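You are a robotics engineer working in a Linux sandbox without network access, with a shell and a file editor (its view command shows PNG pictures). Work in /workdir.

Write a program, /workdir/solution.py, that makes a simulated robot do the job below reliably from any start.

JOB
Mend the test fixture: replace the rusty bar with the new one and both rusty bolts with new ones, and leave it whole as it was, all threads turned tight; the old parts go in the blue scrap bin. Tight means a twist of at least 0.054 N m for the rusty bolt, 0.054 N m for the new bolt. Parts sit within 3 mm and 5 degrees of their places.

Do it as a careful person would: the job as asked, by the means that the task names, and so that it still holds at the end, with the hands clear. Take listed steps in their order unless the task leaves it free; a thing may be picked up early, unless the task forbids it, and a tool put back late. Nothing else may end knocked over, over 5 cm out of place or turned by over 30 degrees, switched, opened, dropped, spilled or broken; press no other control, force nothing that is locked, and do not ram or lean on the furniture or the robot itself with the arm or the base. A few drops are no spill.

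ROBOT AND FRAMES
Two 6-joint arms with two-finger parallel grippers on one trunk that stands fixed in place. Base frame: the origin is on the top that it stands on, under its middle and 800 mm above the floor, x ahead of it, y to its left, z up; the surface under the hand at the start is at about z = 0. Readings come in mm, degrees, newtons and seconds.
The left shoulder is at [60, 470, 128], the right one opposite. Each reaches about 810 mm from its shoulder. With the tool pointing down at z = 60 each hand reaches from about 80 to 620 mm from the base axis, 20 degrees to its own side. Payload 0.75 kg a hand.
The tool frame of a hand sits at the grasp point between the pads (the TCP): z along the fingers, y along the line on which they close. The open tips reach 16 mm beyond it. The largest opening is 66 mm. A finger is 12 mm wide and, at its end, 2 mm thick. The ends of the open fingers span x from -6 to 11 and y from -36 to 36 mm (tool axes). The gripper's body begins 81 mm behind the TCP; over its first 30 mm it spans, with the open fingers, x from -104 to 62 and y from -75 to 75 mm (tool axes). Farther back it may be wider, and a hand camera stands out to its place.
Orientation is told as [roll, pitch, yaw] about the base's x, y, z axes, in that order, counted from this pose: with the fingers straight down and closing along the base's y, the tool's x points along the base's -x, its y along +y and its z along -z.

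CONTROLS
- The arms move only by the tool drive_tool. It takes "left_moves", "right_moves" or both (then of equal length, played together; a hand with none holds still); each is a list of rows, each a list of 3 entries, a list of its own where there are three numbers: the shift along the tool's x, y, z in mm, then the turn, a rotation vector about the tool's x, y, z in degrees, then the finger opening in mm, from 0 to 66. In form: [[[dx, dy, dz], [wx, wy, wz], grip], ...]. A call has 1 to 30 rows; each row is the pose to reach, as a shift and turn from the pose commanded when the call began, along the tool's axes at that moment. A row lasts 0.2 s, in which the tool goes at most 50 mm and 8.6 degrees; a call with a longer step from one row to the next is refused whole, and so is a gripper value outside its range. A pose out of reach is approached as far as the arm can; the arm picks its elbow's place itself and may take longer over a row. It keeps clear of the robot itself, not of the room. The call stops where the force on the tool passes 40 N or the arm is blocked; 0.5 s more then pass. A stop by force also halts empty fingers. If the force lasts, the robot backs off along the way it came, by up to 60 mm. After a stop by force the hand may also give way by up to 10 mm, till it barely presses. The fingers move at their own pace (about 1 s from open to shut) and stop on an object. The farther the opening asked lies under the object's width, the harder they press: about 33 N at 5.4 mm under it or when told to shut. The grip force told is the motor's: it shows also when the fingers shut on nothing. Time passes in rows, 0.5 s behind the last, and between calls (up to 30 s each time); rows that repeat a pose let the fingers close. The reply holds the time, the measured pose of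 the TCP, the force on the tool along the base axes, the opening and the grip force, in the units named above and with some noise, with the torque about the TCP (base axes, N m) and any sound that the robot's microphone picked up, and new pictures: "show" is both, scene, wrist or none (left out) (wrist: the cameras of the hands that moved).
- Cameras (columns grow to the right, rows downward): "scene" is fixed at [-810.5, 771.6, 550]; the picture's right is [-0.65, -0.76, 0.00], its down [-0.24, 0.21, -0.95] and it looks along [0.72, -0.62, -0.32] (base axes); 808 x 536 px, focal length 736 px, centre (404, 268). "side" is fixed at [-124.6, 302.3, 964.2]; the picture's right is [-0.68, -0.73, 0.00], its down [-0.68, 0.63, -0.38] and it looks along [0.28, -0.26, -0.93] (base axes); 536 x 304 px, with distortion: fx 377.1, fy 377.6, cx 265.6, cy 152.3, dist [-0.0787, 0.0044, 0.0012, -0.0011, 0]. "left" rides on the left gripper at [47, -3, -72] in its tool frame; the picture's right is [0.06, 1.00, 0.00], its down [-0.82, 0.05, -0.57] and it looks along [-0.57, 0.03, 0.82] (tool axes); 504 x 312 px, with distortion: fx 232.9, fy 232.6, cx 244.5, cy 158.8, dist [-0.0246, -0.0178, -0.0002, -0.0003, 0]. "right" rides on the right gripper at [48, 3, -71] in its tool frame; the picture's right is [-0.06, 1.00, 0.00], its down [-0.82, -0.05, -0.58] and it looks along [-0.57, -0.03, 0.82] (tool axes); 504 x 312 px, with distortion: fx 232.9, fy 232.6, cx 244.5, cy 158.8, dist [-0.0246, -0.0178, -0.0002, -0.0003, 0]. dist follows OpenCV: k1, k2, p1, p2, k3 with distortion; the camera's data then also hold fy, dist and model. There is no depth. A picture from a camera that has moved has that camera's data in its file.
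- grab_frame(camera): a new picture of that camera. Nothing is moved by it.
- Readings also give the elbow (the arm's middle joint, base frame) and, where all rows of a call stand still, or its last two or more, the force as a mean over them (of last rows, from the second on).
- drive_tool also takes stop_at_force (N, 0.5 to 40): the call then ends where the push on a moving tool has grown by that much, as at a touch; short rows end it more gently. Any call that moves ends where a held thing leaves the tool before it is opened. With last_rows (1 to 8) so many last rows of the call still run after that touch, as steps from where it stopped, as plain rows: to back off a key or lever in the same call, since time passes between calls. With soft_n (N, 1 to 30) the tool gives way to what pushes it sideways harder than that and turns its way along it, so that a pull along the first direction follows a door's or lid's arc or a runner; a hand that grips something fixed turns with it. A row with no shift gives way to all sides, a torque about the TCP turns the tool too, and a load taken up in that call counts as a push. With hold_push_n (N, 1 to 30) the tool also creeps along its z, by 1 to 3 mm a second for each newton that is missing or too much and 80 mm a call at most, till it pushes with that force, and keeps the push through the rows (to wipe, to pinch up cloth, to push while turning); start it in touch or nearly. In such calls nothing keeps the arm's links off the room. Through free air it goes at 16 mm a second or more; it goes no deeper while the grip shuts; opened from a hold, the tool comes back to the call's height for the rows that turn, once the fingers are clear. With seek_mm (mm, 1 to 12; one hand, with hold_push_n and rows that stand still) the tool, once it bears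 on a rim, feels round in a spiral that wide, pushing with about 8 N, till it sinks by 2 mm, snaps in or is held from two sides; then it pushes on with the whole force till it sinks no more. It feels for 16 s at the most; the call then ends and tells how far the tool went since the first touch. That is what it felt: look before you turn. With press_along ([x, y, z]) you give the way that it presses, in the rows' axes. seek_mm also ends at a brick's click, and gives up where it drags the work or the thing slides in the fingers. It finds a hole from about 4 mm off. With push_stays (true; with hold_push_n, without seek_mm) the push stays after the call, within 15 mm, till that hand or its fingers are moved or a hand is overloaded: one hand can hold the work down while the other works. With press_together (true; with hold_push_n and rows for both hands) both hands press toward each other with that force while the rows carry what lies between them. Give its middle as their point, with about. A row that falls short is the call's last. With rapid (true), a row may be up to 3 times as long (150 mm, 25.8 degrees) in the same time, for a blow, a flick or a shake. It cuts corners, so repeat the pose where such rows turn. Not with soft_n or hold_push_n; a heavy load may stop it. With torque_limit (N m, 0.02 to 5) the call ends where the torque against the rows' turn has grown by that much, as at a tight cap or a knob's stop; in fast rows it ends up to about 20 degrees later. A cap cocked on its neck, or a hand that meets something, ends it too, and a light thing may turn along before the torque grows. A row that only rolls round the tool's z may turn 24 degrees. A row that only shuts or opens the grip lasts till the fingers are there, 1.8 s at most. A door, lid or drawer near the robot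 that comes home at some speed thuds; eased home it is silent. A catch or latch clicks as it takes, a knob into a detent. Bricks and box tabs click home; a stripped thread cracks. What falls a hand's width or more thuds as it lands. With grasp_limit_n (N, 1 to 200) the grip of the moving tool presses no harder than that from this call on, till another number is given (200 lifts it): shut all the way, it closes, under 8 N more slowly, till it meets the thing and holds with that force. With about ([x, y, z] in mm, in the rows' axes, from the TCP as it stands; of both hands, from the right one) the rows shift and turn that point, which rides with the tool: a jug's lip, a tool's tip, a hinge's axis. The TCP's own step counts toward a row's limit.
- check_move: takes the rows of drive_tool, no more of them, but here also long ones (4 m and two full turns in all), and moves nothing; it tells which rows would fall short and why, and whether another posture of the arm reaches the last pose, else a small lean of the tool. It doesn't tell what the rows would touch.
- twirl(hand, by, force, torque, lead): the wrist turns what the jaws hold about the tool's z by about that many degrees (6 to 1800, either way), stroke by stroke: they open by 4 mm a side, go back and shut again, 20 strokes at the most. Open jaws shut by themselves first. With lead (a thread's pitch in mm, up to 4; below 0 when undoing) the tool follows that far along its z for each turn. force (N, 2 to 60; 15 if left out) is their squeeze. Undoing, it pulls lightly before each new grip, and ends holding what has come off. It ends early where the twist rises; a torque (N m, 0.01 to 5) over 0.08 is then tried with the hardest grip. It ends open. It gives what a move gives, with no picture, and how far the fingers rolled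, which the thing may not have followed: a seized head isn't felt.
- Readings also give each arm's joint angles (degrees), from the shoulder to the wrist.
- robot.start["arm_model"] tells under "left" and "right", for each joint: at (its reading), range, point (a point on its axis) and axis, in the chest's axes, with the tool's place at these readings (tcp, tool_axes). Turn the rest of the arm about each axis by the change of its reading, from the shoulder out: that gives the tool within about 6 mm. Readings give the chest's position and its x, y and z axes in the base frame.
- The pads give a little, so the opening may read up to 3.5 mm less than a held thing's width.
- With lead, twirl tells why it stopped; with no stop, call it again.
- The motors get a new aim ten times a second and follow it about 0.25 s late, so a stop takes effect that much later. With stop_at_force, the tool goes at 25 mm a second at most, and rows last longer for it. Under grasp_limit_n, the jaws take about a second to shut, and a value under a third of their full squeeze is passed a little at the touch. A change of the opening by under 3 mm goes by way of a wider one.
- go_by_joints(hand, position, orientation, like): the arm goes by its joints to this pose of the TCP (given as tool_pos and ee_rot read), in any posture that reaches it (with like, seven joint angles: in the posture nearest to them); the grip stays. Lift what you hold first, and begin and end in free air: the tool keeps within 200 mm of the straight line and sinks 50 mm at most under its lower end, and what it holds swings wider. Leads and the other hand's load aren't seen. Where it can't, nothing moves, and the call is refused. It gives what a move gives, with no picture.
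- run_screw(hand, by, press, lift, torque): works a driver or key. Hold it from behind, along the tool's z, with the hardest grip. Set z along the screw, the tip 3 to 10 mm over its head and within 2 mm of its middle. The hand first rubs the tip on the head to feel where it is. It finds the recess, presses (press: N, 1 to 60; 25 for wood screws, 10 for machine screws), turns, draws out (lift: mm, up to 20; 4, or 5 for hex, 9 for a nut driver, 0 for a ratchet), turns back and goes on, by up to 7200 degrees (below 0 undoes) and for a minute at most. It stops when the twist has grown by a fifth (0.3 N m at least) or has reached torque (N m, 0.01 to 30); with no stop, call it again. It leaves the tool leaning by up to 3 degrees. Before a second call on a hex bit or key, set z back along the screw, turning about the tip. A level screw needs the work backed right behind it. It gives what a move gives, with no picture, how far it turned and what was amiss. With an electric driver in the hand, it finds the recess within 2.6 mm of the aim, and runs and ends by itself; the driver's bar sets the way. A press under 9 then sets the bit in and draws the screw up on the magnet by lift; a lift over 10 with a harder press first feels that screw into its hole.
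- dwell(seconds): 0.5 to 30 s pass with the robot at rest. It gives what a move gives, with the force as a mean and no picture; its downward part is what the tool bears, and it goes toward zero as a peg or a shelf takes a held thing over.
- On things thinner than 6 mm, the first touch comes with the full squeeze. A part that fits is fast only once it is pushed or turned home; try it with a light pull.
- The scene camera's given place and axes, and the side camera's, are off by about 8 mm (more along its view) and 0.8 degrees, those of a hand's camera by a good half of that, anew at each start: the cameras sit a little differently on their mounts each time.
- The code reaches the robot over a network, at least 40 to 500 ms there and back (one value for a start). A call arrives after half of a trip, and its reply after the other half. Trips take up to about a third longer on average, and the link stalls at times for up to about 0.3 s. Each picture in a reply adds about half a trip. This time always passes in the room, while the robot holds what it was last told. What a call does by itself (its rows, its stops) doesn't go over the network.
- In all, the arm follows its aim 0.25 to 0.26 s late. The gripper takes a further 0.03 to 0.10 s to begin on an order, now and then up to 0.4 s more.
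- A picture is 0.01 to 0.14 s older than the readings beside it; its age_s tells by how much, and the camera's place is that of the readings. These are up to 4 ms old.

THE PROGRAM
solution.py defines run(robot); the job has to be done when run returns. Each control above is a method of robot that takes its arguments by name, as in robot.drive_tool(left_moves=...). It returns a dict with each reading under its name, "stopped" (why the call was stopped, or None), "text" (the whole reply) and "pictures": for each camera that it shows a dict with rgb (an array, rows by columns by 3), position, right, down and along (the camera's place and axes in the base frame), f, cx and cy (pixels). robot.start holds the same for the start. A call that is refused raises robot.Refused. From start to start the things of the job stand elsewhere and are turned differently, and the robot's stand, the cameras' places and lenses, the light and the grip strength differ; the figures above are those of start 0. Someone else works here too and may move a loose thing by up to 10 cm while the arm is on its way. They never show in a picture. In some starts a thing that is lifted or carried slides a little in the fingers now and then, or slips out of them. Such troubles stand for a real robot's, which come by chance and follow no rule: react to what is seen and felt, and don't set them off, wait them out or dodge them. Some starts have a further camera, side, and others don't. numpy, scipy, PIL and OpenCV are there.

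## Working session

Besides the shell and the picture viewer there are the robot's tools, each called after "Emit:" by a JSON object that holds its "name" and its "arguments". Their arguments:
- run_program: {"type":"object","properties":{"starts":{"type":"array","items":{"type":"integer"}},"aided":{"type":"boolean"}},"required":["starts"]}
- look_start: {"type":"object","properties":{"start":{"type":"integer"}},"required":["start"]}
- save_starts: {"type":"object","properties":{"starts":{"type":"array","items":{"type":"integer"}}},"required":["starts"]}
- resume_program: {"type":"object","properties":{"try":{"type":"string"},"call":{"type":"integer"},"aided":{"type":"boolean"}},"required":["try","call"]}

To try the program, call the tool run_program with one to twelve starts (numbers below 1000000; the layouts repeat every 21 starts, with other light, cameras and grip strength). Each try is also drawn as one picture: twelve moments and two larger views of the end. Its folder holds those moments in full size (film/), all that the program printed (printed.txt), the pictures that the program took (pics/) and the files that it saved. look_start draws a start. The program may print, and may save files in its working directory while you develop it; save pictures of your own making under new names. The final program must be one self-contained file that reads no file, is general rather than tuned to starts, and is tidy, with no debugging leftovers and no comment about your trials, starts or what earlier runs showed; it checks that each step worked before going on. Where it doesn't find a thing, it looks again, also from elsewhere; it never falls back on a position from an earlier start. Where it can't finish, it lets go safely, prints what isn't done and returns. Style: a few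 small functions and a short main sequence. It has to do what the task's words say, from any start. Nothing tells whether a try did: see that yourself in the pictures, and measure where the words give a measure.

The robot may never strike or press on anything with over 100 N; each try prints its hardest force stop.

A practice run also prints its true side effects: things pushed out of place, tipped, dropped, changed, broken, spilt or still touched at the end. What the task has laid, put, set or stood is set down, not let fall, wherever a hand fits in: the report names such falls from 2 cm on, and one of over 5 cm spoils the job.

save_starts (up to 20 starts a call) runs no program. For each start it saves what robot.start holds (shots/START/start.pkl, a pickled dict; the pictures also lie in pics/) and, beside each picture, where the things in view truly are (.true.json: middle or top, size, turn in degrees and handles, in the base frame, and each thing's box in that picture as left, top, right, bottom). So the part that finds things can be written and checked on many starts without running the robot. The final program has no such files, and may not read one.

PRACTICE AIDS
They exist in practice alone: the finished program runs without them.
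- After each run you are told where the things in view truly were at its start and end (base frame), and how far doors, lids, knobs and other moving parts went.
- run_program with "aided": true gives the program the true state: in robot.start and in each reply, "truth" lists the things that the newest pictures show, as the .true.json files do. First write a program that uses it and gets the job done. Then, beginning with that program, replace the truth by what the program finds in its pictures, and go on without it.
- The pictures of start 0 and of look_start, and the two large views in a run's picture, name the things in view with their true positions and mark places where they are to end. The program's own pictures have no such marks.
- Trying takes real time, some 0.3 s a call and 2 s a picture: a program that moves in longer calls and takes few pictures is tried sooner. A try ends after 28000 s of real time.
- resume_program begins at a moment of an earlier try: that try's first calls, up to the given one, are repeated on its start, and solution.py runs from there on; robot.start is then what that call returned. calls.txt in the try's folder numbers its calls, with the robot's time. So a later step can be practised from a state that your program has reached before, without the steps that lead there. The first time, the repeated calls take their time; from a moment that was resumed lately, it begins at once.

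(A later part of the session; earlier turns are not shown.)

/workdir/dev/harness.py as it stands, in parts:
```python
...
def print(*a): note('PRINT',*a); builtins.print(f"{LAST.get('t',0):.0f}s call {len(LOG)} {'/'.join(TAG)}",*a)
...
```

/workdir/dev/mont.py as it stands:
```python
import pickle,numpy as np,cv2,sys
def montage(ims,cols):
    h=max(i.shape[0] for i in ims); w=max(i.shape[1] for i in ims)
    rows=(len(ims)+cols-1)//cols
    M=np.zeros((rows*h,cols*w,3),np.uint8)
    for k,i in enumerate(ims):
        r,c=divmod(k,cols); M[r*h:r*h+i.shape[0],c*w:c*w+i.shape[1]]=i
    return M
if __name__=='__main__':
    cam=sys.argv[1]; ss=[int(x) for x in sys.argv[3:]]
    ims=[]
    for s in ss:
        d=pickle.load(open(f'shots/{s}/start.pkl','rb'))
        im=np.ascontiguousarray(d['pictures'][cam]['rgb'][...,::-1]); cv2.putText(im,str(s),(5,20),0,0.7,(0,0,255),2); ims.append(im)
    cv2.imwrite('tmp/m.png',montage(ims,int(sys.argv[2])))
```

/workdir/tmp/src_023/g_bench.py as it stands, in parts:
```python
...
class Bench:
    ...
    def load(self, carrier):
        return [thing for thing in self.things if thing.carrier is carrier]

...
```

```bash
cd /workdir && cat src/g_find.py src/h_job.py src/i_bolts.py src/j_main.py
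```

```text
# ---------------------------------------------------------------- finding things

STANDING = flat(0, 0, TIP, 0)
LYING = pose((0, 0, 8.5), rot((0, -84, 0)) @ rot((0, 0, 30)))


def upright(place):
    return place[2, 2] > 0.8


def likely_places(thing, views, hidden):
    """Guesses of a loose thing's pose from the plan of the bench."""
    kind = thing.solids[0].kind
    if "bin" in thing.name:
        return [T @ flat(0, 0, 0, yaw) for middle in (0, 90)
                for T in by_colour(views, [(kind, 60, BIN)], middle + steps(45, 5), 1) for yaw in (0, 180)]
    if "bar" in thing.name:
        return [T @ pose((0, 0, BAR_HALF + lift), rot((0, roll, 0)))
                for T in by_colour(views, [(kind, 18, thing.solids[:1])], steps(90, 10), 2, hidden)
                for lift, roll in ((0, 0), (4, 0), (8, 0), (5, -22), (5, 22))]
    return (by_edges(views, thing.solids, STANDING, (0, 30), 8, hidden)
            + by_edges(views, thing.solids, raised(STANDING, 8), (0, 30), 5, hidden)
            + by_edges(views, thing.solids, LYING, np.arange(0, 360, 15), 7, hidden))


def freedom(thing):
    """How far a loose thing's pose may be from a guess of it."""
    if "bin" in thing.name:
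        return 4 * LEVEL
    if "bar" in thing.name:
        return np.array([2, 2, 1.5, 2.5, 2.5, 3])
    return np.array([2, 2, 1, 0.2, 0.2, 8] if upright(thing.place) else [2, 2, 1, 6, 6, 6])


def locate(bench, thing):
    """Finds a loose thing in the pictures of the last survey, among the things whose places are known."""
    hidden = [piece for other in bench.things if known(other) and other.carrier not in bench.arms for piece in other.pieces()]

    def judged(guess):
        score, place = support(bench.views, thing.solids, hidden, guess)
        blanks = sum(norm(place[:3, 3] - blank[:3, 3]) < 15 and place[:3, 2] @ blank[:3, 2] > 0.8 for blank in bench.blanks)
        tilt = angle_between(place[:3, 2], UP)
        return score - 0.2 * ramp(place[0, 3], 240, 300) - 0.15 * blanks - 0.04 * ramp(tilt, 0, 25), place

    best = max(map(judged, likely_places(thing, bench.views, hidden)), key=lambda option: option[0])
    if "bar" in thing.name:
        turns = [(0, 0, 5), (6, 0, 0), (0, 9, 0), (0, 0, 2.5), (6, 0, 0), (0, 5, 0), (3, 0, 0)]
    else:
        turns = [best[1][2, :3] * angle for angle in ((15, 7) if "bolt" in thing.name else (3,))]
    for turn in turns:
        options = [judged(best[1] @ pose(R=rot(np.multiply(turn, way)))) for way in (-1, 1)]
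        best = max([best, *options], key=lambda option: option[0])
    thing.pose = best[1]
    bench.belief.reset(thing, thing.pose, None, freedom(thing))


def find_fixture(bench, views):
    """Finds the fixture in one arm's pictures, which also tells how far that arm's readings are off."""
    fixture, fits = bench.fixture, []
    layers = [("dark", 50, FIXTURE[1:2])] + [(bar.solids[0].kind, 70, bar.solids[:1]) for bar in bench.bars]
    for view in views[-2:]:
        for T in by_colour([view], layers, np.arange(-90, 90, 6), 2):
            shift = np.r_[gap(T, fixture.pose)[:5] * (1, 1, 0, 0, 0), wrap(heading(T[:3, 0]) - heading(fixture.pose[:3, 0]), 180)]
            fits.append((bench.fit(fixture, view, shift + around(12, steps(6, 3)), bench.bars), view))
    fit, first = max(fits, key=lambda pair: pair[0].share * min(pair[0].length, 150) * (pair[0].pose[0, 3] < 240))
    if fit.share < 0.5:
        raise Miss("the fixture is not to be seen")
    fit.adopt()
    for view in views[::-1]:
        fit = bench.fit(fixture, view, around(3), bench.bars)
        if view is not first and fit.share > 0.5:
            fit.adopt()


def survey(bench):
    """Looks the bench over with each hand, from other places each time, and finds the fixture and all that is missing."""
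    x, z = ((130, 230), (170, 210), (115, 260))[bench.surveys % 3]
    bench.surveys += 1
    bench.belief.loosen(bench.fixture, [100, 100, 0, 0, 0, 30])
    bench.views = []
    for arm in bench.arms:
        held = [piece for thing in bench.load(arm) for piece in thing.pieces(arm.place)]
        arm.grip = 0 if held else 66
        for y in (350, 280, 210, 140, 70):
            bench.travel(arm, pose((x, y * arm.sign, z), facing(-90 * arm.sign)))
            bench.views.append(arm.look(held))
        if arm.white is None:
            arm.calibrate(bench.views[-5:])
        if not held:
            find_fixture(bench, bench.views[-5:])
    for thing in bench.missing:
        locate(bench, thing)


def measure_fixture(bench, view, together):
    """Corrects the fixture's pose from a picture that shows enough of it; it may have been pushed since it was seen."""
    for spread, shifts in ((0.7, around(3, z=(-3, 0, 3))), (8, around(13.5, steps(6, 3)))):
        fit = bench.fit(bench.belief.loosen(bench.fixture, spread * LEVEL), view, shifts, together)
        if fit.length < 14:
            return None
        if fit.share > 0.5 and (fit.surprise < 5 or spread > 1):
            return fit.adopt()
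    raise Miss("the fixture is not where it was")


def inspect(bench, arm, together):
    """Looks along the fixture and measures it. Gives the picture."""
    turns = [facing(-90 * arm.sign, pitch) for pitch in (0, 20, 35)]
    view = bench.view(arm, apply(bench.fixture.place, (0, 0, 50)), turns, 215)
    measure_fixture(bench, view, together)
    return view
# ---------------------------------------------------------------- picking and placing

def width(thing):
    return 17 if "bolt" in thing.name else 26


def grasps(thing):
    """The tool's poses, in the thing's frame, by which it can be held; each with a cost."""
    if "bar" in thing.name:
        options = [(yaw, pitch, cost) for yaw in (-90, 90) for pitch, cost in ((25, 0), (12, 10), (0, 10), (45, 40), (-20, 40))]
    elif upright(thing.place):
        options = [(yaw, pitch, cost) for yaw in range(0, 360, 60) for pitch, cost in ((25, 0), (0, 80), (45, 60))]
    else:
        options = [(heading(-way * thing.place[2, :2]), way * pitch, 0) for way in (1, -1) for pitch in (50, 84)]
    lift = 1.5 * thing.place[2, :3] * ("bar" in thing.name or not upright(thing.place))
    return [(pose(lift, facing(yaw, pitch)) @ pose(-PAD), cost) for yaw, pitch, cost in options]


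def best_place(bench, arm, thing, held, places):
    """The cost of the place for a held thing that suits the arm best, and which of these places that is."""
    costs = [bench.strain(arm, place @ inv(held), width(thing) + 8, thing) for place in places]
    return min(costs), np.argmin(costs)


def free_places(bench, thing):
    """Lists of poses for a thing on its side of the bench, where the last survey showed no edges; the best list first."""
    side = np.sign(thing.place[1, 3])
    clutter = cv2.blur(from_above(bench.views, 0, oriented_edges).max(0), (50, 50))
    clutter += sum(norm(CELLS - other.place[:2, 3], axis=-1) < 55 for other in bench.things if other is not thing)
    near = (abs(CELLS - (130, 230 * side)) < (65, 120)).all(-1) - norm(CELLS - (170, 180 * side), axis=-1) / 4000
    rests = [[flat(0, 0, BAR_HALF, yaw) for yaw in (-90, 90)]]
    if "bolt" in thing.name:
        rests = [[flat(0, 0, TIP, yaw) for yaw in range(0, 360, 45)], [flat(0, -15 * side, 0, 90 * side) @ LYING]]
    return [[T @ rest for T in peaks([near - clutter], (0,), 2, 60) for rest in kind] for kind in rests]


def aims(bench, thing, places):
    if upright(thing.place):
        yield places
    yield from free_places(bench, thing)


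def plan_grasp(bench, thing, places, arms):
    """The arm and the grasp that suit best both for picking a thing up and for where it is to go, and those places.

    They are free places on the bench where no grasp suits the ones asked for, or a bolt must first be stood up."""
    options = [(cost + bench.strain(arm, thing.place @ grasp, width(thing) + 16, thing), arm, grasp)
               for arm in arms for grasp, cost in grasps(thing)]
    for aim in aims(bench, thing, places):
        least, best = MOST_STRAIN, None
        for cost, arm, grasp in sorted(options, key=lambda option: option[0]):
            cost += best_place(bench, arm, thing, inv(grasp), aim)[0] if cost < least else 0
            if cost < least:
                least, best = cost, (arm, grasp, aim)
        if best:
            return best
    bench.lose(thing, f"there is no room to take hold of the {thing.name}")


def observe(bench, thing, view):
    if thing.carrier is bench.fixture:
        measure_fixture(bench, view, bench.bars)
    elif not bench.measure(thing, view, freedom(thing), around(9)):
        bench.lose(thing, f"the {thing.name} is not where it was seen")


def holds(arm, thing):
    return -4 < arm.opening - width(thing) < 3.5


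def take(bench, arm, thing, held, height):
    """Shuts the fingers on a thing that lies between them as held says, and lifts it."""
    arm.set_grip(0)
    if not holds(arm, thing):
        raise Miss(f"the fingers have not closed on the {thing.name}")
    bench.belief.reset(thing, nudge(held, np.r_[0, -held[1, 3], 0, 0, 0, 0]), arm, [1.5, 0.3, 1.5, 1, 3, 1.5])
    check(arm.go(raised(arm.place, height), speed=50, learn=False))


def measure_held(bench, thing, view):
    """Finds how a thing lies in the fingers; it may have slid."""
    slides = (0.4, grid(x=steps(2, 1), z=steps(2, 1))), (5, grid(x=steps(9, 1.5), z=steps(9, 1.5), pitch=steps(18, 6)))
    for spread, shifts in slides:
        fit = bench.fit(bench.belief.loosen(thing, np.multiply([1, 0.05, 1, 0.2, 2, 0.2], spread)), view, shifts)
        if holds(thing.carrier, thing) and fit.share > 0.5 and fit.surprise < 5:
            return fit.adopt()
    raise Miss(f"the {thing.name} is not seen in the fingers")


def pick(bench, thing, places, arms):
    """Picks a thing up. Gives the places that the grasp suits."""
    arm, grasp, aim = plan_grasp(bench, thing, places, arms)
    if thing.carrier is bench.fixture:
        inspect(bench, arm, bench.bars)
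    else:
        R = (thing.place @ grasp)[:3, :3]
        turns = [R] + [facing(heading(-R[:, 0]) + turn) for turn in (0, -45, 45, -90, 90)]
        observe(bench, thing, bench.view(arm, thing.place[:3, 3], turns, 170))
        arm, grasp, aim = plan_grasp(bench, thing, places, [arm])
    arm.grip = 50
    bench.travel(arm, raised(thing.place @ grasp, 28))
    observe(bench, thing, arm.look())
    arm.set_grip(width(thing) + 16)
    check(arm.settle(thing.place @ grasp, 1.3))
    take(bench, arm, thing, pose((inv(arm.place) @ thing.place)[:3, 3], grasp[:3, :3].T), 35)
    return aim


def fetch(bench, thing, places, arms):
    """Picks a thing up for one of these places, if need be after moving it to where it is easier to take."""
    for _ in range(3):
        aim = pick(bench, thing, places, arms)
        if aim is places:
            return
        measure_held(bench, thing, thing.carrier.look())
        set_down(bench, thing, aim, None)
    raise Miss(f"no grasp of the {thing.name} suits its place")


def let_go(bench, thing, by, carrier, T):
    """Opens the fingers by so much and draws the hand up, leaving the thing at T on its new carrier."""
    arm = thing.carrier
    if not holds(arm, thing):
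        raise Miss(f"the {thing.name} has left the fingers")
    arm.set_grip(width(thing) + by)
    bench.belief.reset(thing, T, carrier)
    arm.go(raised(arm.place, 30), speed=80, learn=False)


def set_down(bench, thing, places, carrier):
    """Lowers a held thing onto the best of these places and lets it go."""
    arm = thing.carrier
    place = places[best_place(bench, arm, thing, thing.pose, places)[1]]
    tool = place @ inv(thing.pose)
    bench.travel(arm, raised(tool, 125))
    check(arm.go(raised(tool, 12), speed=80, learn=False))
    arm.go(tool, speed=30, learn=False)
    let_go(bench, thing, 6, carrier, inv(carrier.place) @ place if carrier else place)
    arm.go(raised(arm.place, 90))


def bin_places(bench, thing):
    """Places on the floor of the bin: the bolts stand at its low front, the bar lies along its middle."""
    if "bar" in thing.name:
        return [bench.bin.place @ flat(0, 8, 3 + BAR_HALF, yaw) for yaw in (0, 180)]
    x = -25 if thing is bench.old_bolts[0] else 25
    return [bench.bin.place @ flat(x, -38, 3 + TIP, yaw) for yaw in range(0, 360, 30)]


def view_bin(bench, arm):
    """Measures the bin. Gives the picture."""
    turns = [facing(yaw) for yaw in (90, 45, 0, -45, -90)]
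    view = bench.view(arm, apply(bench.bin.place, (0, 0, 40)), turns, 260)
    if not bench.measure(bench.bin, view, 3 * LEVEL, around(9, steps(4, 4))):
        bench.lose(bench.bin, "the bin is not where it was")
    return view


def rust_in_bin(bench, view):
    return (view.tint("rust") * view.mask(bench.bin.pieces()) * view.clear).sum() > 40


def scrap(bench, thing):
    """Takes a rusty part off the fixture, or from where it has fallen, and sets it down in the bin."""
    if thing.carrier is bench.fixture and "bolt" in thing.name:
        unscrew(bench, thing)
    elif thing.carrier in (None, bench.fixture):
        fetch(bench, thing, bin_places(bench, thing), bench.arms)
    if thing.carrier in bench.arms:
        arm = thing.carrier
        measure_held(bench, thing, view_bin(bench, arm))
        set_down(bench, thing, bin_places(bench, thing), bench.bin)
        if not (rust_in_bin(bench, arm.look()) or rust_in_bin(bench, view_bin(bench, arm))):
            bench.belief.reset(thing, UNKNOWN)
            raise Miss(f"the {thing.name} is not seen in the bin")


def seats(bench):
    return [bench.fixture.place @ SEAT @ flat(0, 0, 0, yaw) for yaw in (0, 180)]


def lay_bar(bench, bar):
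    """Sets one corner of the held bar down between the seat's lips, slides it up to them and lays the bar flat.

    The slide is told to go on beyond the lips, farthest in the way in which the arm gives most."""
    arm = bar.carrier
    way, ahead = best_place(bench, arm, bar, bar.pose, seats(bench))[1], np.array([1, arm.sign, 1])

    def tool(*shift, lean=1):
        corner = apply(bench.fixture.place @ SEAT, ahead * (13, 42, -BAR_HALF))
        tilt = pose(corner + ahead * shift, rot(np.array([-2.7 * arm.sign, 8, 0]) * lean)) @ pose(-corner)
        return tilt @ seats(bench)[way] @ inv(bar.pose)

    bench.travel(arm, tool(38, 20, 30))
    view = arm.look()
    measure_held(bench, bar, view)
    measure_fixture(bench, view, [])
    check(arm.go(tool(-3, -3, 14), speed=60))
    check(arm.settle(tool(-3, -3, 6), (1, 1, 2), 40))
    check(arm.go(tool(-3, -3, -4), speed=20, learn=False))
    floor = gap(arm.place, tool(0, 0, 0))[2]
    check(arm.go(tool(-3, -3, floor + 0.5), learn=False))
    check(arm.go(tool(8, 3.5, floor + 0.3), speed=12, learn=False))
    check(arm.go(tool(4, 2.5, floor - 1.5, lean=0), speed=4, learn=False))
    let_go(bench, bar, 14, bench.fixture, SEAT)


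def foot_of(bench, bar, arms):
    """Looks at the bar on the fixture from both ends. Gives the corners of its foot, counted from the seat's middle."""
    bench.belief.loosen(bar, [2, 2, 1.5, 2, 6, 2])
    for arm in arms:
        if not bench.measure(bar, inspect(bench, arm, []), 0, grid(steps(4.5, 1.5), steps(4.5, 1.5), (0, 2), steps(10, 10))):
            raise Miss("the new bar is not seen on the fixture")
    return apply(inv(SEAT) @ bar.pose, grid((-13, 13), (-42, 42), (-BAR_HALF,))[:, :3]) + (0, 0, BAR_HALF)


def fit_bar(bench, bar):
    """Lays the new bar on its seat, and again until it is seen to lie flat between the lips."""
    arms = bench.arms
    for _ in range(5):
        if bar.carrier not in bench.arms:
            fetch(bench, bar, seats(bench), arms)
        arms = [bar.carrier]
        lay_bar(bench, bar)
        foot = foot_of(bench, bar, sorted(bench.arms, key=lambda arm: arm not in arms))
        if foot[:, 2].max() < 2.2 and abs(foot.mean(0)).max() < 2.5:
            return bench.belief.reset(bar, SEAT, bench.fixture, LEVEL)
    raise Miss("the new bar does not lie on its seat")
# ---------------------------------------------------------------- bolts

TAPS = [(0, 0), (0, 0), (1.2, 0), (-1.2, 0), (0, 1.2), (0, -1.2), (2.2, 0), (-2.2, 0), (1.2, 1.2), (-1.2, -1.2)]


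def over_head(bench, bolt, yaw, height=0, centred=False):
    """The tool's pose for turning a bolt: on its axis, or with its head in the middle of the pads."""
    head = apply(bench.fixture.place, (*bolt.pose[:2, 3], HOME + height))
    return pose(head, facing(yaw)) @ pose((-PAD[0] * centred, 0, -13.5))


def view_head(bench, arm, bolt):
    """Looks at a bolt from just above it, and measures how high a new one stands and how it is turned."""
    arm.grip = 40
    bench.travel(arm, over_head(bench, bolt, 90, 28))
    view = arm.look()
    measure_fixture(bench, view, bench.bars)
    if "new" in bolt.name:
        bench.belief.reset(bolt, flat(*bolt.pose[:2, 3], (HOME + LOOSE) / 2, 0), bench.fixture, [0.3, 0.3, 4, 0.3, 0.3, 20])
        if not bench.measure(bolt, view, 0, grid(z=steps(6, 0.75), yaw=steps(30, 7.5)), 0.25, HEAD_TOP):
            raise Miss("the new bolt is not seen in its hole")
    arm.grip = 30


def grip_head(arm, force):
    if not 15.2 < arm.set_grip(0, force) < 20:
        raise Miss("the fingers have not closed on the bolt's head")


def feel_head(bench, arm, bolt):
    """Fingers shut on a head have it midway between them; this corrects the fixture's place."""
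    across = arm.place[:3, 1] * (1, 1, 0)
    off = gap(arm.place @ pose((0, 0, 13.5)), over_head(bench, bolt, 0))[:3] @ across
    bench.fixture.correct(np.r_[across * off, 0, 0, 0])


def stroke(bench, arm, bolt, sense):
    """Turns a bolt half a turn, in (sense 1) or out (-1). True if it stopped the hand."""
    start, arm.grip = 30 + 90 * sense, 30
    check(arm.roll(wrap(heading(-arm.place[:3, 0]) - 30) + 30 - start))
    target = pose(over_head(bench, bolt, start)[:3, 3], arm.place[:3, :3])
    if norm(gap(target, arm.place)[:3] / (1.5, 1.5, 1.2)) > 1:
        check(arm.settle(target, (1.5, 1.5, 1.2)))
    grip_head(arm, 15)
    stop = arm.roll(180 * sense, torque_limit=0.1 if sense > 0 else 0.4)
    if "torque" not in stop and "held thing" not in stop:
        check(stop)
    return "torque" in stop


def wrench(bench, arm, bolt, start, turn, torque):
    """Turns a bolt slowly, with its head in the middle of the pads. True if that torque stopped the hand."""
    check(arm.settle(over_head(bench, bolt, start, centred=True)))
    grip_head(arm, 20)
    feel_head(bench, arm, bolt)
    stop = arm.go(over_head(bench, bolt, start + turn, centred=True), speed=2, learn=False, torque_limit=torque)
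    if not stop:
        feel_head(bench, arm, bolt)
    elif "torque" not in stop:
        check(stop)
    arm.set_grip(30)
    return bool(stop)


def comes_out(bench, arm, bolt):
    """Pulls lightly at a bolt while undoing it a little more. True if it follows."""
    arm.set_grip(30)
    check(arm.settle(over_head(bench, bolt, 60, 5, True), 1.3))
    grip_head(arm, 12)
    target = over_head(bench, bolt, 90, 13, True)
    if arm.go(target, speed=10, learn=False) or gap(target, arm.place)[2] > 3.5 or not holds(arm, bolt):
        arm.set_grip(30)
        check(arm.go(over_head(bench, bolt, 90)))
        return False
    return True


def unscrew(bench, bolt):
    arm = bench.right
    inspect(bench, arm, bench.bars)
    for strokes in (11, 3, 4):
        view_head(bench, arm, bolt)
        wrench(bench, arm, bolt, 30, 90, 0.6)
        for _ in range(strokes):
            stroke(bench, arm, bolt, -1)
        if comes_out(bench, arm, bolt):
            return take(bench, arm, bolt, pose(PAD, facing(0).T), 50)
    raise Miss("the rusty bolt does not come out")


def over_hole(bench, hole):
    """The poses of a bolt that stands with its tip at the top of one of the new bar's holes."""
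    top = apply(bench.new_bar.place, (0, hole, BAR_HALF))
    return [pose(top + UP * TIP, rot((0, 0, yaw))) for yaw in range(0, 360, 30)]


def sight_hole(bench, bolt):
    """Measures a held bolt, the fixture and the bar in one picture."""
    view = bolt.carrier.look()
    measure_held(bench, bolt, view)
    measure_fixture(bench, view, bench.bars)
    bench.measure(bench.new_bar, view, 0.3 * LEVEL, around(1.5))


def find_hole(bench, bolt, tool):
    """Taps a held bolt down on a hole, looking anew each time, till its tip goes in. Gives the tap that did it."""
    arm = bolt.carrier
    for tap in TAPS:
        check(arm.go(tool(7), speed=60))
        sight_hole(bench, bolt)
        aside = pose(rot((0, 0, heading(-arm.place[:3, 0]))) @ (*tap, 0))
        check(arm.settle(aside @ tool(3), (0.7, 0.7, 2)))
        check(arm.go(aside @ tool(-5), speed=15, learn=False))
        if gap(arm.place, tool(-5))[2] < 2.5:
            return aside
        check(arm.go(raised(arm.place, 6), learn=False))
        bench.belief.loosen(bolt, [0, 0, 0, 0.5, 2.5, 0.5])
    raise Miss("the new bolt does not go into its hole")


def insert(bench, bolt, hole):
    """Picks a new bolt up and sticks it through the bar, down to the mouth of the thread."""
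    if bolt.carrier is None:
        fetch(bench, bolt, over_hole(bench, hole), bench.arms)
    if bolt.carrier in bench.arms:
        arm = bolt.carrier
        measure_held(bench, bolt, arm.look())
        way = best_place(bench, arm, bolt, bolt.pose, over_hole(bench, hole))[1]

        def tool(height):
            return raised(over_hole(bench, hole)[way], height) @ inv(bolt.pose)

        bench.travel(arm, tool(16))
        sight_hole(bench, bolt)
        aside = find_hole(bench, bolt, tool)
        bench.belief.reset(bench.new_bar, SEAT, bench.fixture, 0.7 * LEVEL)
        check(arm.go(aside @ tool(-24), speed=25, learn=False))
        let_go(bench, bolt, 12, bench.fixture, flat(0, hole, LOOSE, 0))


def tighten(bench, arm, bolt):
    """Turns a bolt on by its flats. True if it stops the hand and is then seen to be down and to have stood still."""
    flats = heading(bolt.place[:3, 0])
    if not wrench(bench, arm, bolt, 105 + wrap(flats - 105, 60), -80, 0.13):
        return False
    view_head(bench, arm, bolt)
    return bolt.pose[2, 3] < HOME + 3 and abs(wrap(heading(bolt.place[:3, 0]) - flats, 60)) < 10


def screw(bench, bolt):
    arm = bench.right
    inspect(bench, arm, bench.bars)
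    for _ in range(6):
        view_head(bench, arm, bolt)
        if tighten(bench, arm, bolt):
            return
        any(stroke(bench, arm, bolt, 1) for _ in range(13))
        arm.set_grip(30)
        check(arm.go(raised(arm.place, 20), learn=False))
    raise Miss("the new bolt does not get tight")
# ---------------------------------------------------------------- the job

def withdraw(bench):
    """After a miss: notes what the hands have lost, opens those that are empty and draws them up."""
    for arm in bench.arms:
        for thing in bench.load(arm):
            if not holds(arm, thing):
                in_bin = "rusty" in thing.name and (abs((inv(bench.bin.place) @ thing.place)[:2, 3]) < 45).all()
                bench.belief.reset(thing, UNKNOWN, bench.bin if in_bin else None)
        if not bench.load(arm):
            arm.set_grip(max(arm.opening + 6, 30) if arm.opening < 60 else 66)
        if arm.place[2, 3] < CARRY_HEIGHT:
            arm.go(raised(arm.place, CARRY_HEIGHT - arm.place[2, 3]), speed=80, learn=False)


def persist(bench, step, *args):
    """Does a step, and after each miss takes it up again, if need be with a new look over the bench. True if it worked."""
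    for attempt in range(7):
        try:
            if attempt:
                withdraw(bench)
            if step is not survey and (attempt > 1 or bench.missing):
                survey(bench)
            step(bench, *args)
            return True
        except (Miss, bench.left.robot.Refused) as miss:
            print(f"Trouble: {miss}.")
            bench.shunned.append((bench.busy, bench.busy and bench.busy.place))
    return False


def clear_hands(bench):
    """Sets down what a hand still holds and takes both hands away."""
    withdraw(bench)
    for arm in sorted(bench.arms, key=lambda arm: arm is not bench.busy):
        for thing in bench.load(arm):
            set_down(bench, thing, sum(free_places(bench, thing), []), None)
        bench.park(arm)


def run(robot):
    bench = Bench(robot)
    job = [("finding the parts", survey)]
    job += [(f"scrapping rusty bolt {k}", scrap, bolt) for k, bolt in enumerate(bench.old_bolts, 1)]
    job += [("scrapping the rusty bar", scrap, bench.old_bar), ("fitting the new bar", fit_bar, bench.new_bar)]
    job += [(f"putting in new bolt {k}", insert, *pair) for k, pair in enumerate(zip(bench.new_bolts, HOLES), 1)]
    job += [(f"tightening new bolt {k}", screw, bolt) for k, bolt in enumerate(bench.new_bolts, 1)]
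    while job and persist(bench, *job[0][1:]):
        job.pop(0)
    try:
        clear_hands(bench)
    except (Miss, robot.Refused) as miss:
        print(f"The hands could not be cleared: {miss}.")
    print("Not done: " + ", ".join(name for name, *_ in job) + "." if job else "The fixture is mended.")
```

```bash
cd /workdir && cat dev/harness.py && cat dev/dry.py && grep -n -i -E "trouble|reach" runs/024_start49/out.txt | head -20; ls runs/024_start49
```

```text
import pickle,traceback,io,builtins,time
np.set_printoptions(suppress=True,linewidth=170,precision=2)
OUT=io.StringIO(); LOG=[]; TAG=[]; FITS=[]; LAST={}; OLD=[]; REPLAY=None
def note(*a): builtins.print(f"{LAST.get('t',0):6.1f} {len(LOG):4d}",*a,file=OUT); open('out.txt','w').write(OUT.getvalue())
def print(*a): note('PRINT',*a); builtins.print(f"{LAST.get('t',0):.0f}s call {len(LOG)} {'/'.join(TAG)}",*a)
class Spy:
    def __init__(s,robot):
        s.r=robot; s.start=robot.start; s.Refused=robot.Refused
        if REPLAY:
            s.start,L=pickle.load(open(f'/workdir/runs/{REPLAY[0]}/log.pkl','rb')); OLD.extend(L[:REPLAY[1]])
        LAST.update(s.start)
    def __getattr__(s,name):
        def f(**k):
            if len(LOG)<len(OLD):
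                n,_,k0,o=OLD[len(LOG)]; assert n==name,(n,name,len(LOG))
            else: o=getattr(s.r,name)(**k)
            LOG.append((name,'/'.join(TAG),k,o)); LAST.update(o)
            odd=[l[:150] for l in o['text'].split('\n') if any(w in l for w in('sound','hear','crack','stopped','short','thud'))]
            if odd: note('  !',TAG[-1:] ,odd)
            return o
        return f
def things(name,o=None): return [(t['centre'],t.get('yaw'),t.get('tilt')) for t in (o or LAST).get('truth',[]) if t['name'].endswith(name) and 'centre' in t]
def traced(f,loud=True):
    @functools.wraps(f)
    def g(*a,**k):
        TAG.append(f.__name__)
        if loud: note('>',f.__name__,*[getattr(x,'name',getattr(x,'side',x)) for x in a[1:] if isinstance(x,(Body,Arm,int,float,str))])
        try: r=f(*a,**k)
        finally: TAG.pop()
        if loud and isinstance(r,(bool,np.bool_,str)): note('<',f.__name__,r)
        return r
    return g
def where(thing,o=None):
    tr=sorted(things(thing.name,o),key=lambda t:norm(np.subtract(t[0],thing.place[:3,3])))
    s=f'at {thing.place[:3,3].round(1)} {heading(thing.place[:3,0]):.0f} {angle_between(thing.place[:3,2],UP):.1f}'
    if thing.carrier: s+=f' rel {thing.pose[:3,3].round(1)} {rotvec(thing.pose).round(1) if isinstance(thing.carrier,Body) else round(heading(-thing.pose[[2,0],2]),1)}'
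    return s+''.join(f' T{t}' for t in tr[:1])
_fit=Belief.fit
def fit(self,thing,view,solids,among,shifts):
    r=_fit(self,thing,view,solids,among,shifts); A=view.owner; adopt=r.adopt
    rec=dict(name=thing.name,pic=getattr(view,'index',None),tag='/'.join(TAG),share=r.share,n=r.length,surprise=r.surprise,solids=[(s.points,s.kind) for s in solids],among=[(s.points,s.kind) for s in among],before=thing.camera(view),after=r.camera,clear=np.packbits(view.clear),white=A.white,side=A.side,adopted=False); FITS.append(rec); k=len(FITS)-1
    def ad():
        b=thing.camera(view); adopt(); rec['adopted']=True
        if 'find_fixture' not in TAG: note(f'    fit{k} {thing.name} {r.share:.2f}/{r.length}/{r.surprise:.1f} d',gap(inv(thing.camera(view)),inv(b))[:3].round(1),where(thing,view.reply))
    if (r.share<=.5 or r.surprise>=5) and 'find_fixture' not in TAG: note(f'    poor{k} {thing.name} {r.share:.2f}/{r.length}/{r.surprise:.1f}')
    r.adopt=ad; return r
Belief.fit=fit
_look=Arm.look
def look(self,*a):
    v=_look(self,*a); v.q=self.q; v.index=len(LOG)-1; v.reply=LOG[-1][3]; return v
Arm.look=look
def say(A,tag='',target=None):
    note('   ',tag,A.place[:3,3].round(1) if target is None else gap(A.place,target).round(1),'F',A.force.round(1),'Tz',A.torque[2],'op',A.opening)
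_go=Arm.go
def go(self,target,*a,**k):
    r=_go(self,target,*a,**k); e=gap(self.place,target)
    if not k.get('learn',True) or norm(e[:3])>4: say(self,'go',target)
    return r
Arm.go=go
_settle=Arm.settle
def settle(self,target,*a,**k):
    n=len(LOG); r=_settle(self,target,*a,**k); note('    settle',len(LOG)-n,gap(self.place,target).round(1)); return r
Arm.settle=settle
_loc=locate
def locate(bench,thing):
    _loc(bench,thing); note('    located',thing.name,where(thing,{'truth':[t for v in bench.views for t in v.reply.get('truth',[])]}))
_feel=feel_head
def feel_head(bench,arm,bolt):
    p=bench.fixture.place[:3,3].copy(); _feel(bench,arm,bolt); note('    feel',(bench.fixture.place[:3,3]-p)[:2].round(1),arm.opening)
_foot=foot_of
def foot_of(bench,bar,arms):
    f=_foot(bench,bar,arms); note('    foot',f.mean(0).round(1),f[:,2].round(1),things('new bar'),things('test fixture')); return f
_ff=find_fixture
def find_fixture(bench,views):
    k=len(FITS); _ff(bench,views); note('    fixture',*[f"{f['share']:.2f}{'*'*f['adopted']}" for f in FITS[k:]],where(bench.fixture),views[0].owner.offsets.round(1))
_pg=plan_grasp
def plan_grasp(bench,thing,places,arms):
    arm,g,aim=_pg(bench,thing,places,arms); T=thing.place@g; note('    plan',arm.side,round(heading(-T[:3,0])),round(angle_between(-T[:3,2],UP)),'' if aim is places else f'RELAY {aim[0][:3,3]}'); return arm,g,aim
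_st=stroke
def stroke(bench,arm,bolt,sense):
    n=len(LOG); r=_st(bench,arm,bolt,sense); ops=[l[3][arm.side+'_opening'] for l in LOG[n:]]
    note('    stroke',len(LOG)-n,gap(arm.place,over_head(bench,bolt,0))[:3].round(1),ops[-2:],arm.force.round(0),arm.torque[2]); return r
for _n in 'survey pick scrap unscrew screw fit_bar lay_bar insert find_hole wrench inspect comes_out tighten set_down withdraw view_head take'.split(): globals()[_n]=traced(globals()[_n])
for _n in 'stroke find_fixture view_bin'.split(): globals()[_n]=traced(globals()[_n],False)
main=run
def run(robot):
    t0=time.process_time()
    spy=Spy(robot)
    try: main(spy)
    except Exception: traceback.print_exc(file=OUT); builtins.print('CRASH',traceback.format_exc()[-400:])
    finally: note('cpu',round(time.process_time()-t0)); pickle.dump((spy.start,LOG),open('log.pkl','wb')); pickle.dump(FITS,open('fits.pkl','wb'))
"""kinematic dry run of the job on true layouts; dry.py [layouts] ; env JIG=seed moves loose things"""
from lab import *
from multiprocessing import Pool
import traceback
STATE={}
def follow(self,path,learn=True,**o):
    b=STATE['b']
    for q in path:
        self.q=np.array(q); T=self.place; qq=q+self.offsets
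        STATE['elbow']=min(STATE.get('elbow',(999,)),(round(qq[2]),STATE['tag'],self.side[0]))
        lim=(np.ptp(self.limits,axis=1)/2-abs(qq-self.limits.mean(1))); STATE['lim']=min(STATE.get('lim',(999,)),(round(lim.min()),int(lim.argmin()),STATE['tag'],self.side[0]))
    for q in list(path[::2])+[path[-1]]:
        T=self.fk(q+self.offsets)[0]; parts=hand(self.opening if b.load(self) else self.grip); wire=apply(T,np.concatenate([p.wire() for p in parts]))
        obs=[(t.name,p) for t in b.things if t.carrier not in b.arms and t is not STATE.get('but') for p in t.pieces() if p.kind not in('socket','insert')]+[(p.kind,p) for p in SURROUNDINGS]+STATE['board']
        for n,p in obs:
            if norm(p.middle-T[:3,3])>330 and n not in('bench','far side'): continue
            d=max(p.depth(wire).max(),*(h.depth(apply(inv(T),p.points)).max() for h in parts))
            if d>-3 and not (n.endswith('bolt') and STATE['tag'] in('unscrew','screw')): k=(STATE['tag'],n); STATE['hits'][k]=max(STATE['hits'].get(k,-9),round(d,1))
    return ''
Arm.follow=follow
def set_grip(self,o,f=200):
    self.grip=o; self.opening=o if o else width(STATE['but']); return self.opening
Arm.set_grip=set_grip
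def roll(self,a,**o): self.q=self.ik(self.place@flat(0,0,0,a),self.q+self.offsets)-self.offsets; return ''
Arm.roll=roll
_look=Arm.look
Bench.measure=lambda *a,**k:True
def measure_fixture(*a): pass
def measure_held(*a): pass
def rust_in_bin(*a): return True
def holds(*a): return True
import lab
for n in 'measure_fixture measure_held rust_in_bin holds'.split(): setattr(lab,n,globals()[n])
_pg=plan_grasp
def pg(bench,thing,places,arms):
    arm,g,aim=_pg(bench,thing,places,arms); direct=aim is places; places=aim; T=thing.place@g; c1=bench.strain(arm,T,width(thing)+16,thing); c2,k=best_place(bench,arm,thing,inv(g),places)
    STATE['plans'][id(thing),direct,round(aim[0][2,3])]=f"{'' if direct else 'RELAY'+str(aim[0][:3,3].round())}{arm.side[0]}{heading(-T[:3,0]):.0f}/{angle_between(-g[:3,2],UP):.0f}>{heading(-(places[k]@g)[:3,0]):.0f}:{c1:.0f}+{c2:.0f}"; return arm,g,aim
lab.plan_grasp=pg
def layout(s):
    T={n:truth(s,n) for n in('test fixture','blue scrap bin','new bar','new bolt','spares board')}
    for r in glob.glob('/workdir/runs/01[4568]_start*'):
        if int(r.split('start')[1])%21==s%21 and (len(T['new bolt'])<2 or not T['new bar']): T=start_truth(os.path.basename(r))
    return T
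def one(s):
    LT=pickle.load(open('/workdir/tmp/layouts.pkl','rb'))[s%21]
    b=Bench(Fake(shot(s%21))); STATE.clear(); STATE.update(b=b,hits={},plans={},tag='')
    rng=np.random.default_rng(s); jig=lambda:(np.r_[rng.uniform(-60,60,2)] if s>20 else np.zeros(2))
    t=LT['test fixture'][0]; b.fixture.pose=flat(*t['centre'][:2],0,0)
    t=LT['blue scrap bin'][0]; b.bin.pose=flat(*t['centre'][:2],0,t['yaw'])
    t=LT['new bar'][0]; b.new_bar.pose=flat(*(t['centre'][:2]+jig()),t['centre'][2],t['yaw']+90)
    for bolt,t in zip(b.new_bolts,LT['new bolt']):
        c=np.array(t['centre'])+np.r_[jig(),0]; bolt.pose=flat(*c[:2],c[2]+17.5,t['yaw']+90) if t['tilt']<45 else flat(126,328,0,-60)@LYING
    STATE['board']=[('board',block(65,55,0,8,'').moved(flat(*t['centre'][:2],0,t['yaw']))) for t in LT.get('spares board',[])[:1]]
    for A in b.arms: A.opening=66
    Arm.look=_look; b.views=replay_survey({13:'018_start34'}.get(s%21,RUNS('01[456]')[(s%21-1)%17]))[1]; Arm.look=lambda self,*a:None
    txt=''
    job=[('scrap',scrap,x) for x in b.old_bolts+[b.old_bar]]+[('bar',fit_bar,b.new_bar)]+[('insert',insert,*p) for p in zip(b.new_bolts,HOLES)]+[('screw',lambda b,x:(inspect(b,b.right,[]),view_head(b,b.right,x),wrench(b,b.right,x,135,-80,1),wrench(b,b.right,x,75,-80,1)),x) for x in b.new_bolts]
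    lab.unscrew=lambda b,x:(STATE.update(tag='unscrew'),inspect(b,b.right,[]),view_head(b,b.right,x),wrench(b,b.right,x,30,90,1),stroke(b,b.right,x,-1),comes_out(b,b.right,x),take(b,b.right,x,pose(PAD,facing(0).T),50),STATE.update(tag='scrap'))
    for tag,f,*a in job:
        STATE.update(tag=tag,but=a[0])
        try: f(b,*a)
        except Miss as m: txt+=f' MISS {tag} {m} @{[x.name for x in traceback.extract_tb(m.__traceback__)][1:]}'; break
    return f"{s} y{b.fixture.pose[1,3]:.0f} {' '.join(STATE['plans'].values())} elbow{STATE['elbow']} lim{STATE['lim']} {' '.join(f'{k[0]}/{k[1]}:{v}' for k,v in STATE['hits'].items() if v>(0.05 if k[1]!="bench" else -4))}{txt}".replace("'","")
if __name__=='__main__':
    cv2.setNumThreads(1)
    if not os.path.exists('/workdir/tmp/layouts.pkl'):
        LS=[layout(s) for s in range(21)]; pickle.dump(LS,open('/workdir/tmp/layouts.pkl','wb'))
        for s,T in enumerate(LS): print(s,{k[-6:]:[tuple(int(x) for x in t['centre']) for t in v] for k,v in T.items() if k in('new bar','new bolt','spares board','test fixture')})
    with Pool(2) as p: print('\n'.join(p.map(one,eval(sys.argv[1]) if sys.argv[1:] else range(21),1)))
155: 554.9  262   ! ['pick'] ["left hand out of reach, approached as far as the arm can: row 2 (row 2: the arm would meet the robot's body; short by 4.0 mm and 0.0 degrees)"]
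157: 554.9  262 PRINT Trouble: out of reach.
166: 575.6  274   ! ['pick'] ["left hand out of reach, approached as far as the arm can: row 3 (row 3: the arm would meet the robot's body; short by 4.0 mm and 0.0 degrees)"]
169: 575.6  274 PRINT Trouble: out of reach.
182: 642.7  306   ! ['pick'] ["left hand out of reach, approached as far as the arm can: row 3 (row 3: the arm would meet the robot's body; short by 9.0 mm and 1.0 degrees)"]
185: 642.7  306 PRINT Trouble: out of reach.
calls.txt
film
film.png
fits.pkl
log.pkl
out.txt
pics
printed.txt
solution.py
```

```bash
cd /workdir/dev && cat > t52.py <<'E'
from lab import *
for r in sorted(glob.glob('/workdir/runs/02[34]_start*')):
    st,L=pickle.load(open(r+'/log.pkl','rb'))
    best={}
    for i,(n,tag,k,o) in enumerate(L):
        for s in ('left','right'):
            q=o.get(s+'_joint angles')
            if q is None: continue
            if q[3]>best.get(s,(0,))[0]: best[s]=(q[3],i,tag[-12:],o[s+'_tool_pos'])
        if 'meet' in o['text']: print('  ',i,o['left_joint angles'],o['left_tool_pos'],o['left_ee_rot'],o['left_elbow'])
    print(os.path.basename(r),best)
print(st['arm_model']['left'])
E
python t52.py; sed -n 140,215p ../runs/024_start49/out.txt | cut -c1-200
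```

```text
023_start25 {'left': (158.6, 258, 'insert/pick', [55.8, 247.9, 48.0]), 'right': (142.6, 181, 'rap/set_down', [149.4, -265.5, 26.7])}
023_start27 {'left': (161.7, 251, 'insert/pick', [201.5, 325.6, 46.9]), 'right': (124.2, 12, 'survey', [132.6, -345.1, 230.1])}
023_start33 {'left': (138.5, 181, 'fit_bar/pick', [-6.9, 165.1, 20.7]), 'right': (150.9, 146, 'rap/set_down', [126.8, -324.3, 56.0])}
023_start55 {'left': (162.0, 282, 'insert/pick', [190.0, 327.1, 46.7]), 'right': (123.9, 12, 'survey', [131.0, -347.1, 233.5])}
024_start42 {'left': (161.4, 236, 'insert/pick', [44.3, 287.0, 47.5]), 'right': (138.8, 167, 'rap/set_down', [58.9, -222.1, 27.4])}
024_start43 {'left': (148.7, 238, 'insert/pick', [189.7, 261.5, 100.8]), 'right': (129.1, 157, 'rap/set_down', [135.3, -192.1, 55.1])}
024_start44 {'left': (146.1, 212, 'insert/pick', [202.0, 264.2, 104.2]), 'right': (152.5, 173, 'rap/set_down', [65.8, -298.0, 28.2])}
024_start47 {'left': (142.0, 214, 'insert/pick', [210.6, 238.8, 100.3]), 'right': (141.1, 151, 'rap/set_down', [111.3, -251.2, 54.2])}
   261 [47.9, -44.6, 0.0, 152.5, 24.8, 75.5, -101.8] [74.2, 333.3, 108.8] [0.1, -24.0, -142.6] [-54.2, 593.6, 383.7]
   273 [115.1, -40.3, 0.0, 163.7, -24.3, 38.2, 51.0] [33.6, 294.0, 49.7] [1.0, -25.4, -81.0] [122.4, 605.6, 396.5]
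   305 [71.8, -33.7, 0.0, 159.5, 30.4, 48.7, -89.2] [36.8, 296.5, 53.1] [1.0, -24.3, -141.9] [23.1, 579.3, 410.1]
024_start49 {'left': (163.8, 274, 'withdraw', [33.8, 294.2, 48.9]), 'right': (127.2, 175, 'rap/set_down', [132.2, -185.8, 56.3])}
024_start50 {'left': (157.1, 223, 'fit_bar/pick', [102.0, 274.4, 25.1]), 'right': (141.9, 160, 'rap/set_down', [104.6, -268.3, 54.7])}
024_start51 {'left': (158.6, 268, 'insert/pick', [218.0, 326.9, 41.6]), 'right': (135.7, 154, 'rap/set_down', [56.1, -224.5, 52.4])}
024_start53 {'left': (134.9, 180, 'fit_bar/pick', [76.7, 203.5, 31.5]), 'right': (147.5, 147, 'rap/set_down', [36.7, -284.4, 54.3])}
{'at': [63.24, 44.1, 0.0, 15.1, 0.04, 121.65, 62.88], 'range': [[-175.0, 175.0], [-104.0, 70.0], [0.0, 0.0], [2.0, 178.0], [-175.0, 175.0], [-105.0, 126.0], [-175.0, 175.0]], 'point': [[60.0, 470.0, -48.0], [60.0, 470.0, 0.0], [60.0, 470.0, 0.0], [173.2, 245.4, 174.1], [250.6, 92.0, 276.5], [289.3, 15.3, 327.7], [288.5, 16.7, 223.0]], 'axis': [[0.0, 0.0, -1.0], [0.8929, 0.4502, 0.0], [0.0, 0.0, 0.0], [0.8929, 0.4502, 0.0], [-0.3867, 0.7669, -0.5121], [0.8931, 0.4499, -0.0007], [0.0073, -0.0129, 0.9999]], 'slides': [False, False, False, False, False, False, False], 'tcp': [287.9, 17.9, 128.0], 'tool_axes': [[-1.0, 0.0059, 0.0065], [0.006, 0.9999, 0.0129], [-0.0065, 0.0129, -0.9999]]}
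 523.0  245     fit42 new bolt 0.92/35/0.9 d [-0.2  1.   0.5] at [ 19.8 233.5  73.5] 42 0.6 rel [ 3.  -0.1 11.8] 25.4 T([20.0, 236.0, 56.0], -108.0, 1)
 530.6  249     fit43 new bolt 0.89/31/0.6 d [-0.   0.  -0.3] at [119.7   2.4 131.2] 30 0.1 rel [ 3.2 -0.1 11.5] 25.5 T([121.0, 5.0, 111.0], -119.0, 1)
 530.6  249     fit44 test fixture 0.78/120/1.1 d [-0.2  3.7  0.3] at [118.8  29.7   0. ] 0 0.0 T([119.0, 29.0, 27.0], -89.0, 0)
 530.6  249     fit45 new bar 0.88/50/0.1 d [-0.1  0.1  0.1] at [118.7  29.6  63. ] 0 0.0 rel [-0.  -0.1 63. ] [ 0.  -0.   0.1] T([119.0, 30.0, 63.0], 91.0, 0)
 530.6  249 > find_hole new bolt
 532.9  251     fit46 new bolt 0.90/31/0.3 d [-0. -0. -0.] at [119.8   2.2 120.6] 30 0.3 rel [ 3.2 -0.1 11.5] 25.3 T([121.0, 3.0, 104.0], -119.0, 1)
 532.9  251     fit47 test fixture 0.68/111/0.6 d [-0.2  0.3  0.2] at [118.7  29.9   0. ] 0 0.0 T([119.0, 29.0, 27.0], -89.0, 0)
 532.9  251     fit48 new bar 0.76/46/0.3 d [-0.  0.  0.] at [118.6  29.8  63. ] 0 0.0 rel [-0.1 -0.1 63. ] [-0.  -0.   0.2] T([119.0, 30.0, 63.0], 91.0, 0)
 539.9  255     settle 4 [ 0.8 -1.4 -0.1  0.1 -0.   0.1]
 541.8  256     go [-1.1 -0.7  0.2 -0.  -0.   0.1] F [ 0.1 -2.1 -1.9] Tz 0.0 op 15.7
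 544.0  257     go [-0.3 -0.6 -0.6 -0.1 -0.2 -0.1] F [ 0.3 -2.5  0.1] Tz 0.02 op 15.7
 546.9  259     go [-0.2 -1.  -0.3 -0.3 -0.1 -0.2] F [-0.7 -6.1  1.3] Tz -0.04 op 28.8
 546.9  259 > insert new bolt 28
 546.9  259 > pick new bolt
 546.9  259     plan left -142 25 
 554.9  262   ! ['pick'] ["left hand out of reach, approached as far as the arm can: row 2 (row 2: the arm would meet the robot's body; short by 4.0 mm and 0.0 degrees)"]
 554.9  262     go [ 1.1 -0.1  6.4  0.  -0.2 -0.1] F [0.5 1.4 2.6] Tz -0.08 op 65.8
 554.9  262 PRINT Trouble: out of reach.
 554.9  262 > withdraw
 558.0  264     go [-0.1 -0.7 -2.1 -0.   0.3 -0.1] F [ 0.2 -0.5 -1.2] Tz 0.0 op 65.8
 558.9  265 > insert new bolt 28
 558.9  265 > pick new bolt
 558.9  265     plan left -142 25 
 564.4  268     fit49 new bolt 0.72/38/0.6 d [ 1.4 -1.2 -0.1] at [ 33.8 294.7  37.3] 41 0.0 T([32.0, 294.0, 20.0], 10.0, 0)
 564.4  268     plan left -79 25 
 572.6  272     fit50 new bolt 0.87/45/1.2 d [-0.3 -1.2  2. ] at [ 33.  292.7  36.5] 40 0.1 T([32.0, 294.0, 20.0], 10.0, 0)
 575.6  274   ! ['pick'] ["left hand out of reach, approached as far as the arm can: row 3 (row 3: the arm would meet the robot's body; short by 4.0 mm and 0.0 degrees)"]
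 575.6  274     go [-1.2 -0.4  4.  -0.   0.2  0.3] F [-0.7  0.3  3.4] Tz 0.11 op 32.9
 575.6  274     settle 1 [-1.2 -0.4  4.  -0.   0.2  0.3]
 575.6  274 PRINT Trouble: out of reach.
 575.6  274 > withdraw
 580.1  276     go [-0.4 -1.5  1.5 -0.6  0.3 -0.1] F [-1.4  0.1 -1.2] Tz -0.06 op 39.1
 581.1  277 > survey
 590.9  284     go [-2.  -1.7  3.  -0.1 -0.3 -0. ] F [-0.3  1.6 -2.2] Tz 0.02 op 65.8
 593.2  287     fixture 0.67 0.33 0.69* 0.34 0.69 0.62* 0.55* 0.45 0.46 at [116.8  35.1  -0. ] 1 0.0 T([119.0, 29.0, 27.0], -89.0, 0) [-0.1 -1.2  0.4  0.9  0.9  0.4]
 616.9  298     fixture 0.67* 0.04 0.65 0.05 0.70* 0.71 0.71* 0.73* 0.53* at [123.2  32.9  -0. ] 1 0.0 T([119.0, 29.0, 27.0], -89.0, 0) [ 0.2 -0.2  0.2 -2.1 -0.4 -5. ]
 616.9  298 > insert new bolt 28
 616.9  298 > pick new bolt
 616.9  298     plan left -139 25 
 636.2  302     fit69 new bolt 0.75/38/1.0 d [-0.2 -3.2 -1. ] at [ 36.5 294.5  35.8] 38 0.3 T([32.0, 294.0, 20.0], 10.0, 0)
 636.2  302     plan left -142 25 
 639.6  304     fit70 new bolt 0.91/43/1.4 d [-1.9  1.7  0.9] at [ 34.5 294.9  36.4] 41 0.4 T([32.0, 294.0, 20.0], 10.0, 0)
 642.7  306   ! ['pick'] ["left hand out of reach, approached as far as the arm can: row 3 (row 3: the arm would meet the robot's body; short by 9.0 mm and 1.0 degrees)"]
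 642.7  306     go [ 1.7 -0.7  8.6 -0.4 -0.2 -0.9] F [1.6 0.2 4.3] Tz -0.1 op 32.6
 642.7  306     settle 1 [ 1.7 -0.7  8.6 -0.4 -0.2 -0.9]
 642.7  306 PRINT Trouble: out of reach.
 642.7  306 > withdraw
 646.8  308     go [-0.4 -1.5 -0.1  0.   0.2  0.1] F [ 0.4  0.3 -2.3] Tz 0.03 op 38.9
 647.8  309 > survey
 660.7  319     fixture 0.69 0.24 0.85* 0.36 0.86 0.63* 0.63* 0.58* 0.50 at [126.3  32.2  -0. ] 1 0.0 T([119.0, 29.0, 27.0], -89.0, 0) [-0.7 -0.2 -0.4  0.7  0.6  0.4]
 684.4  330     fixture 0.73 0.31 0.80* 0.29 0.80 0.73* 0.66* 0.67* 0.65* at [123.   29.5  -0. ] 1 0.0 T([119.0, 29.0, 27.0], -89.0, 0) [ 0.1 -0.4  0.9 -1.8 -0.4 -4.9]
 684.4  330 > insert new bolt 28
 684.4  330 > pick new bolt
 684.4  330     plan left -20 25 
 700.8  334     fit89 new bolt 0.55/47/1.2 d [-3.3  1.8 -2. ] at [ 33.8 293.4  37.5] 40 0.4 T([32.0, 294.0, 20.0], 10.0, 0)
 700.8  334     plan left -20 25 
 707.3  338     fit90 new bolt 0.85/46/1.3 d [ 0.5 -0.9  2.3] at [ 34.3 292.2  36.8] 40 0.3 T([32.0, 294.0, 20.0], 10.0, 0)
 711.0  340     settle 1 [ 0.   0.4 -1.   0.1 -0.1  0. ]
 711.0  340 > take left new bolt 35
 714.5  342     go [ 0.6 -0.5 -0.9  0.2  0.1 -0.2] F [-1.  -0.5 -3. ] Tz -0.01 op 15.7
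 714.5  343     fit91 new bolt 0.79/34/0.5 d [-0.  -0.1  0.1] at [ 35.  292.   70.6] 39 0.5 rel [ 3.5 -0.  10.3] 24.9 T([33.0, 294.0, 54.0], 10.0, 0)
 722.9  347     fit92 new bolt 0.87/29/1.9 d [-0.1 -0.1  0.4] at [121.5  58.2 128. ] -30 1.2 rel [ 3.4 -0.1 10.6] 25.9 T([121.0, 60.0, 112.0], -60.0, 0)
 722.9  347     fit93 test fixture 0.78/172/1.6 d [-2.6 -0.8  2.1] at [122.5  29.7  -0. ] 1 0.0 T([119.0, 29.0, 27.0], -89.0, 0)
 722.9  347     fit94 new bar 0.84/83/0.3 d [-0. -0. -0.] at [122.5  29.7  63. ] 1 0.0 rel [-0.  0. 63.] [-0.  -0.   0.2] T([119.0, 30.0, 63.0], 91.0, 0)
 722.9  347 > find_hole new bolt
 725.2  349     fit95 new bolt 0.92/33/1.1 d [-0.   0.  -0.2] at [121.7  57.5 122. ] -30 0.2 rel [ 3.5 -0.1 10.5] 25.9 T([119.0, 58.0, 104.0], -60.0, 1)
 725.2  349     fit96 test fixture 0.70/171/0.8 d [-0.   0.2  0.6] at [122.4  29.4  -0. ] 1 0.0 T([119.0, 29.0, 27.0], -89.0, 0)
 725.2  349     fit97 new bar 0.77/75/0.2 d [0. 0. 0.] at [122.4  29.4  63. ] 1 0.0 rel [ 0. -0. 63.] [-0.  -0.   0.2] T([119.0, 30.0, 63.0], 91.0, 0)
 732.1  353     settle 4 [ 0.2 -1.   1.4 -0.1 -0.3 -0.1]
 734.3  354     go [ 0.3 -0.1  2.  -0.2 -0.   0.1] F [ 0.5 -1.4  0. ] Tz -0.01 op 15.7
 736.9  355     go [-1.1  0.   0.7  0.1 -0.1 -0.3] F [-1.8  2.  -1.9] Tz -0.04 op 15.7
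 739.8  357     go [ 0.7 -1.1  1.1  0.1 -0.   0. ] F [-0.2 -0.1  0.5] Tz -0.02 op 28.9
 739.8  357 > screw new bolt
 739.8  357 > inspect right
 750.2  361     fit98 test fixture 0.73/222/0.9 d [ 0.6 -0.3 -1.1] at [122.   29.4  -0. ] 1 0.0 T([119.0, 29.0, 27.0], -89.0, 0)
 750.2  361 > view_head right new bolt
```

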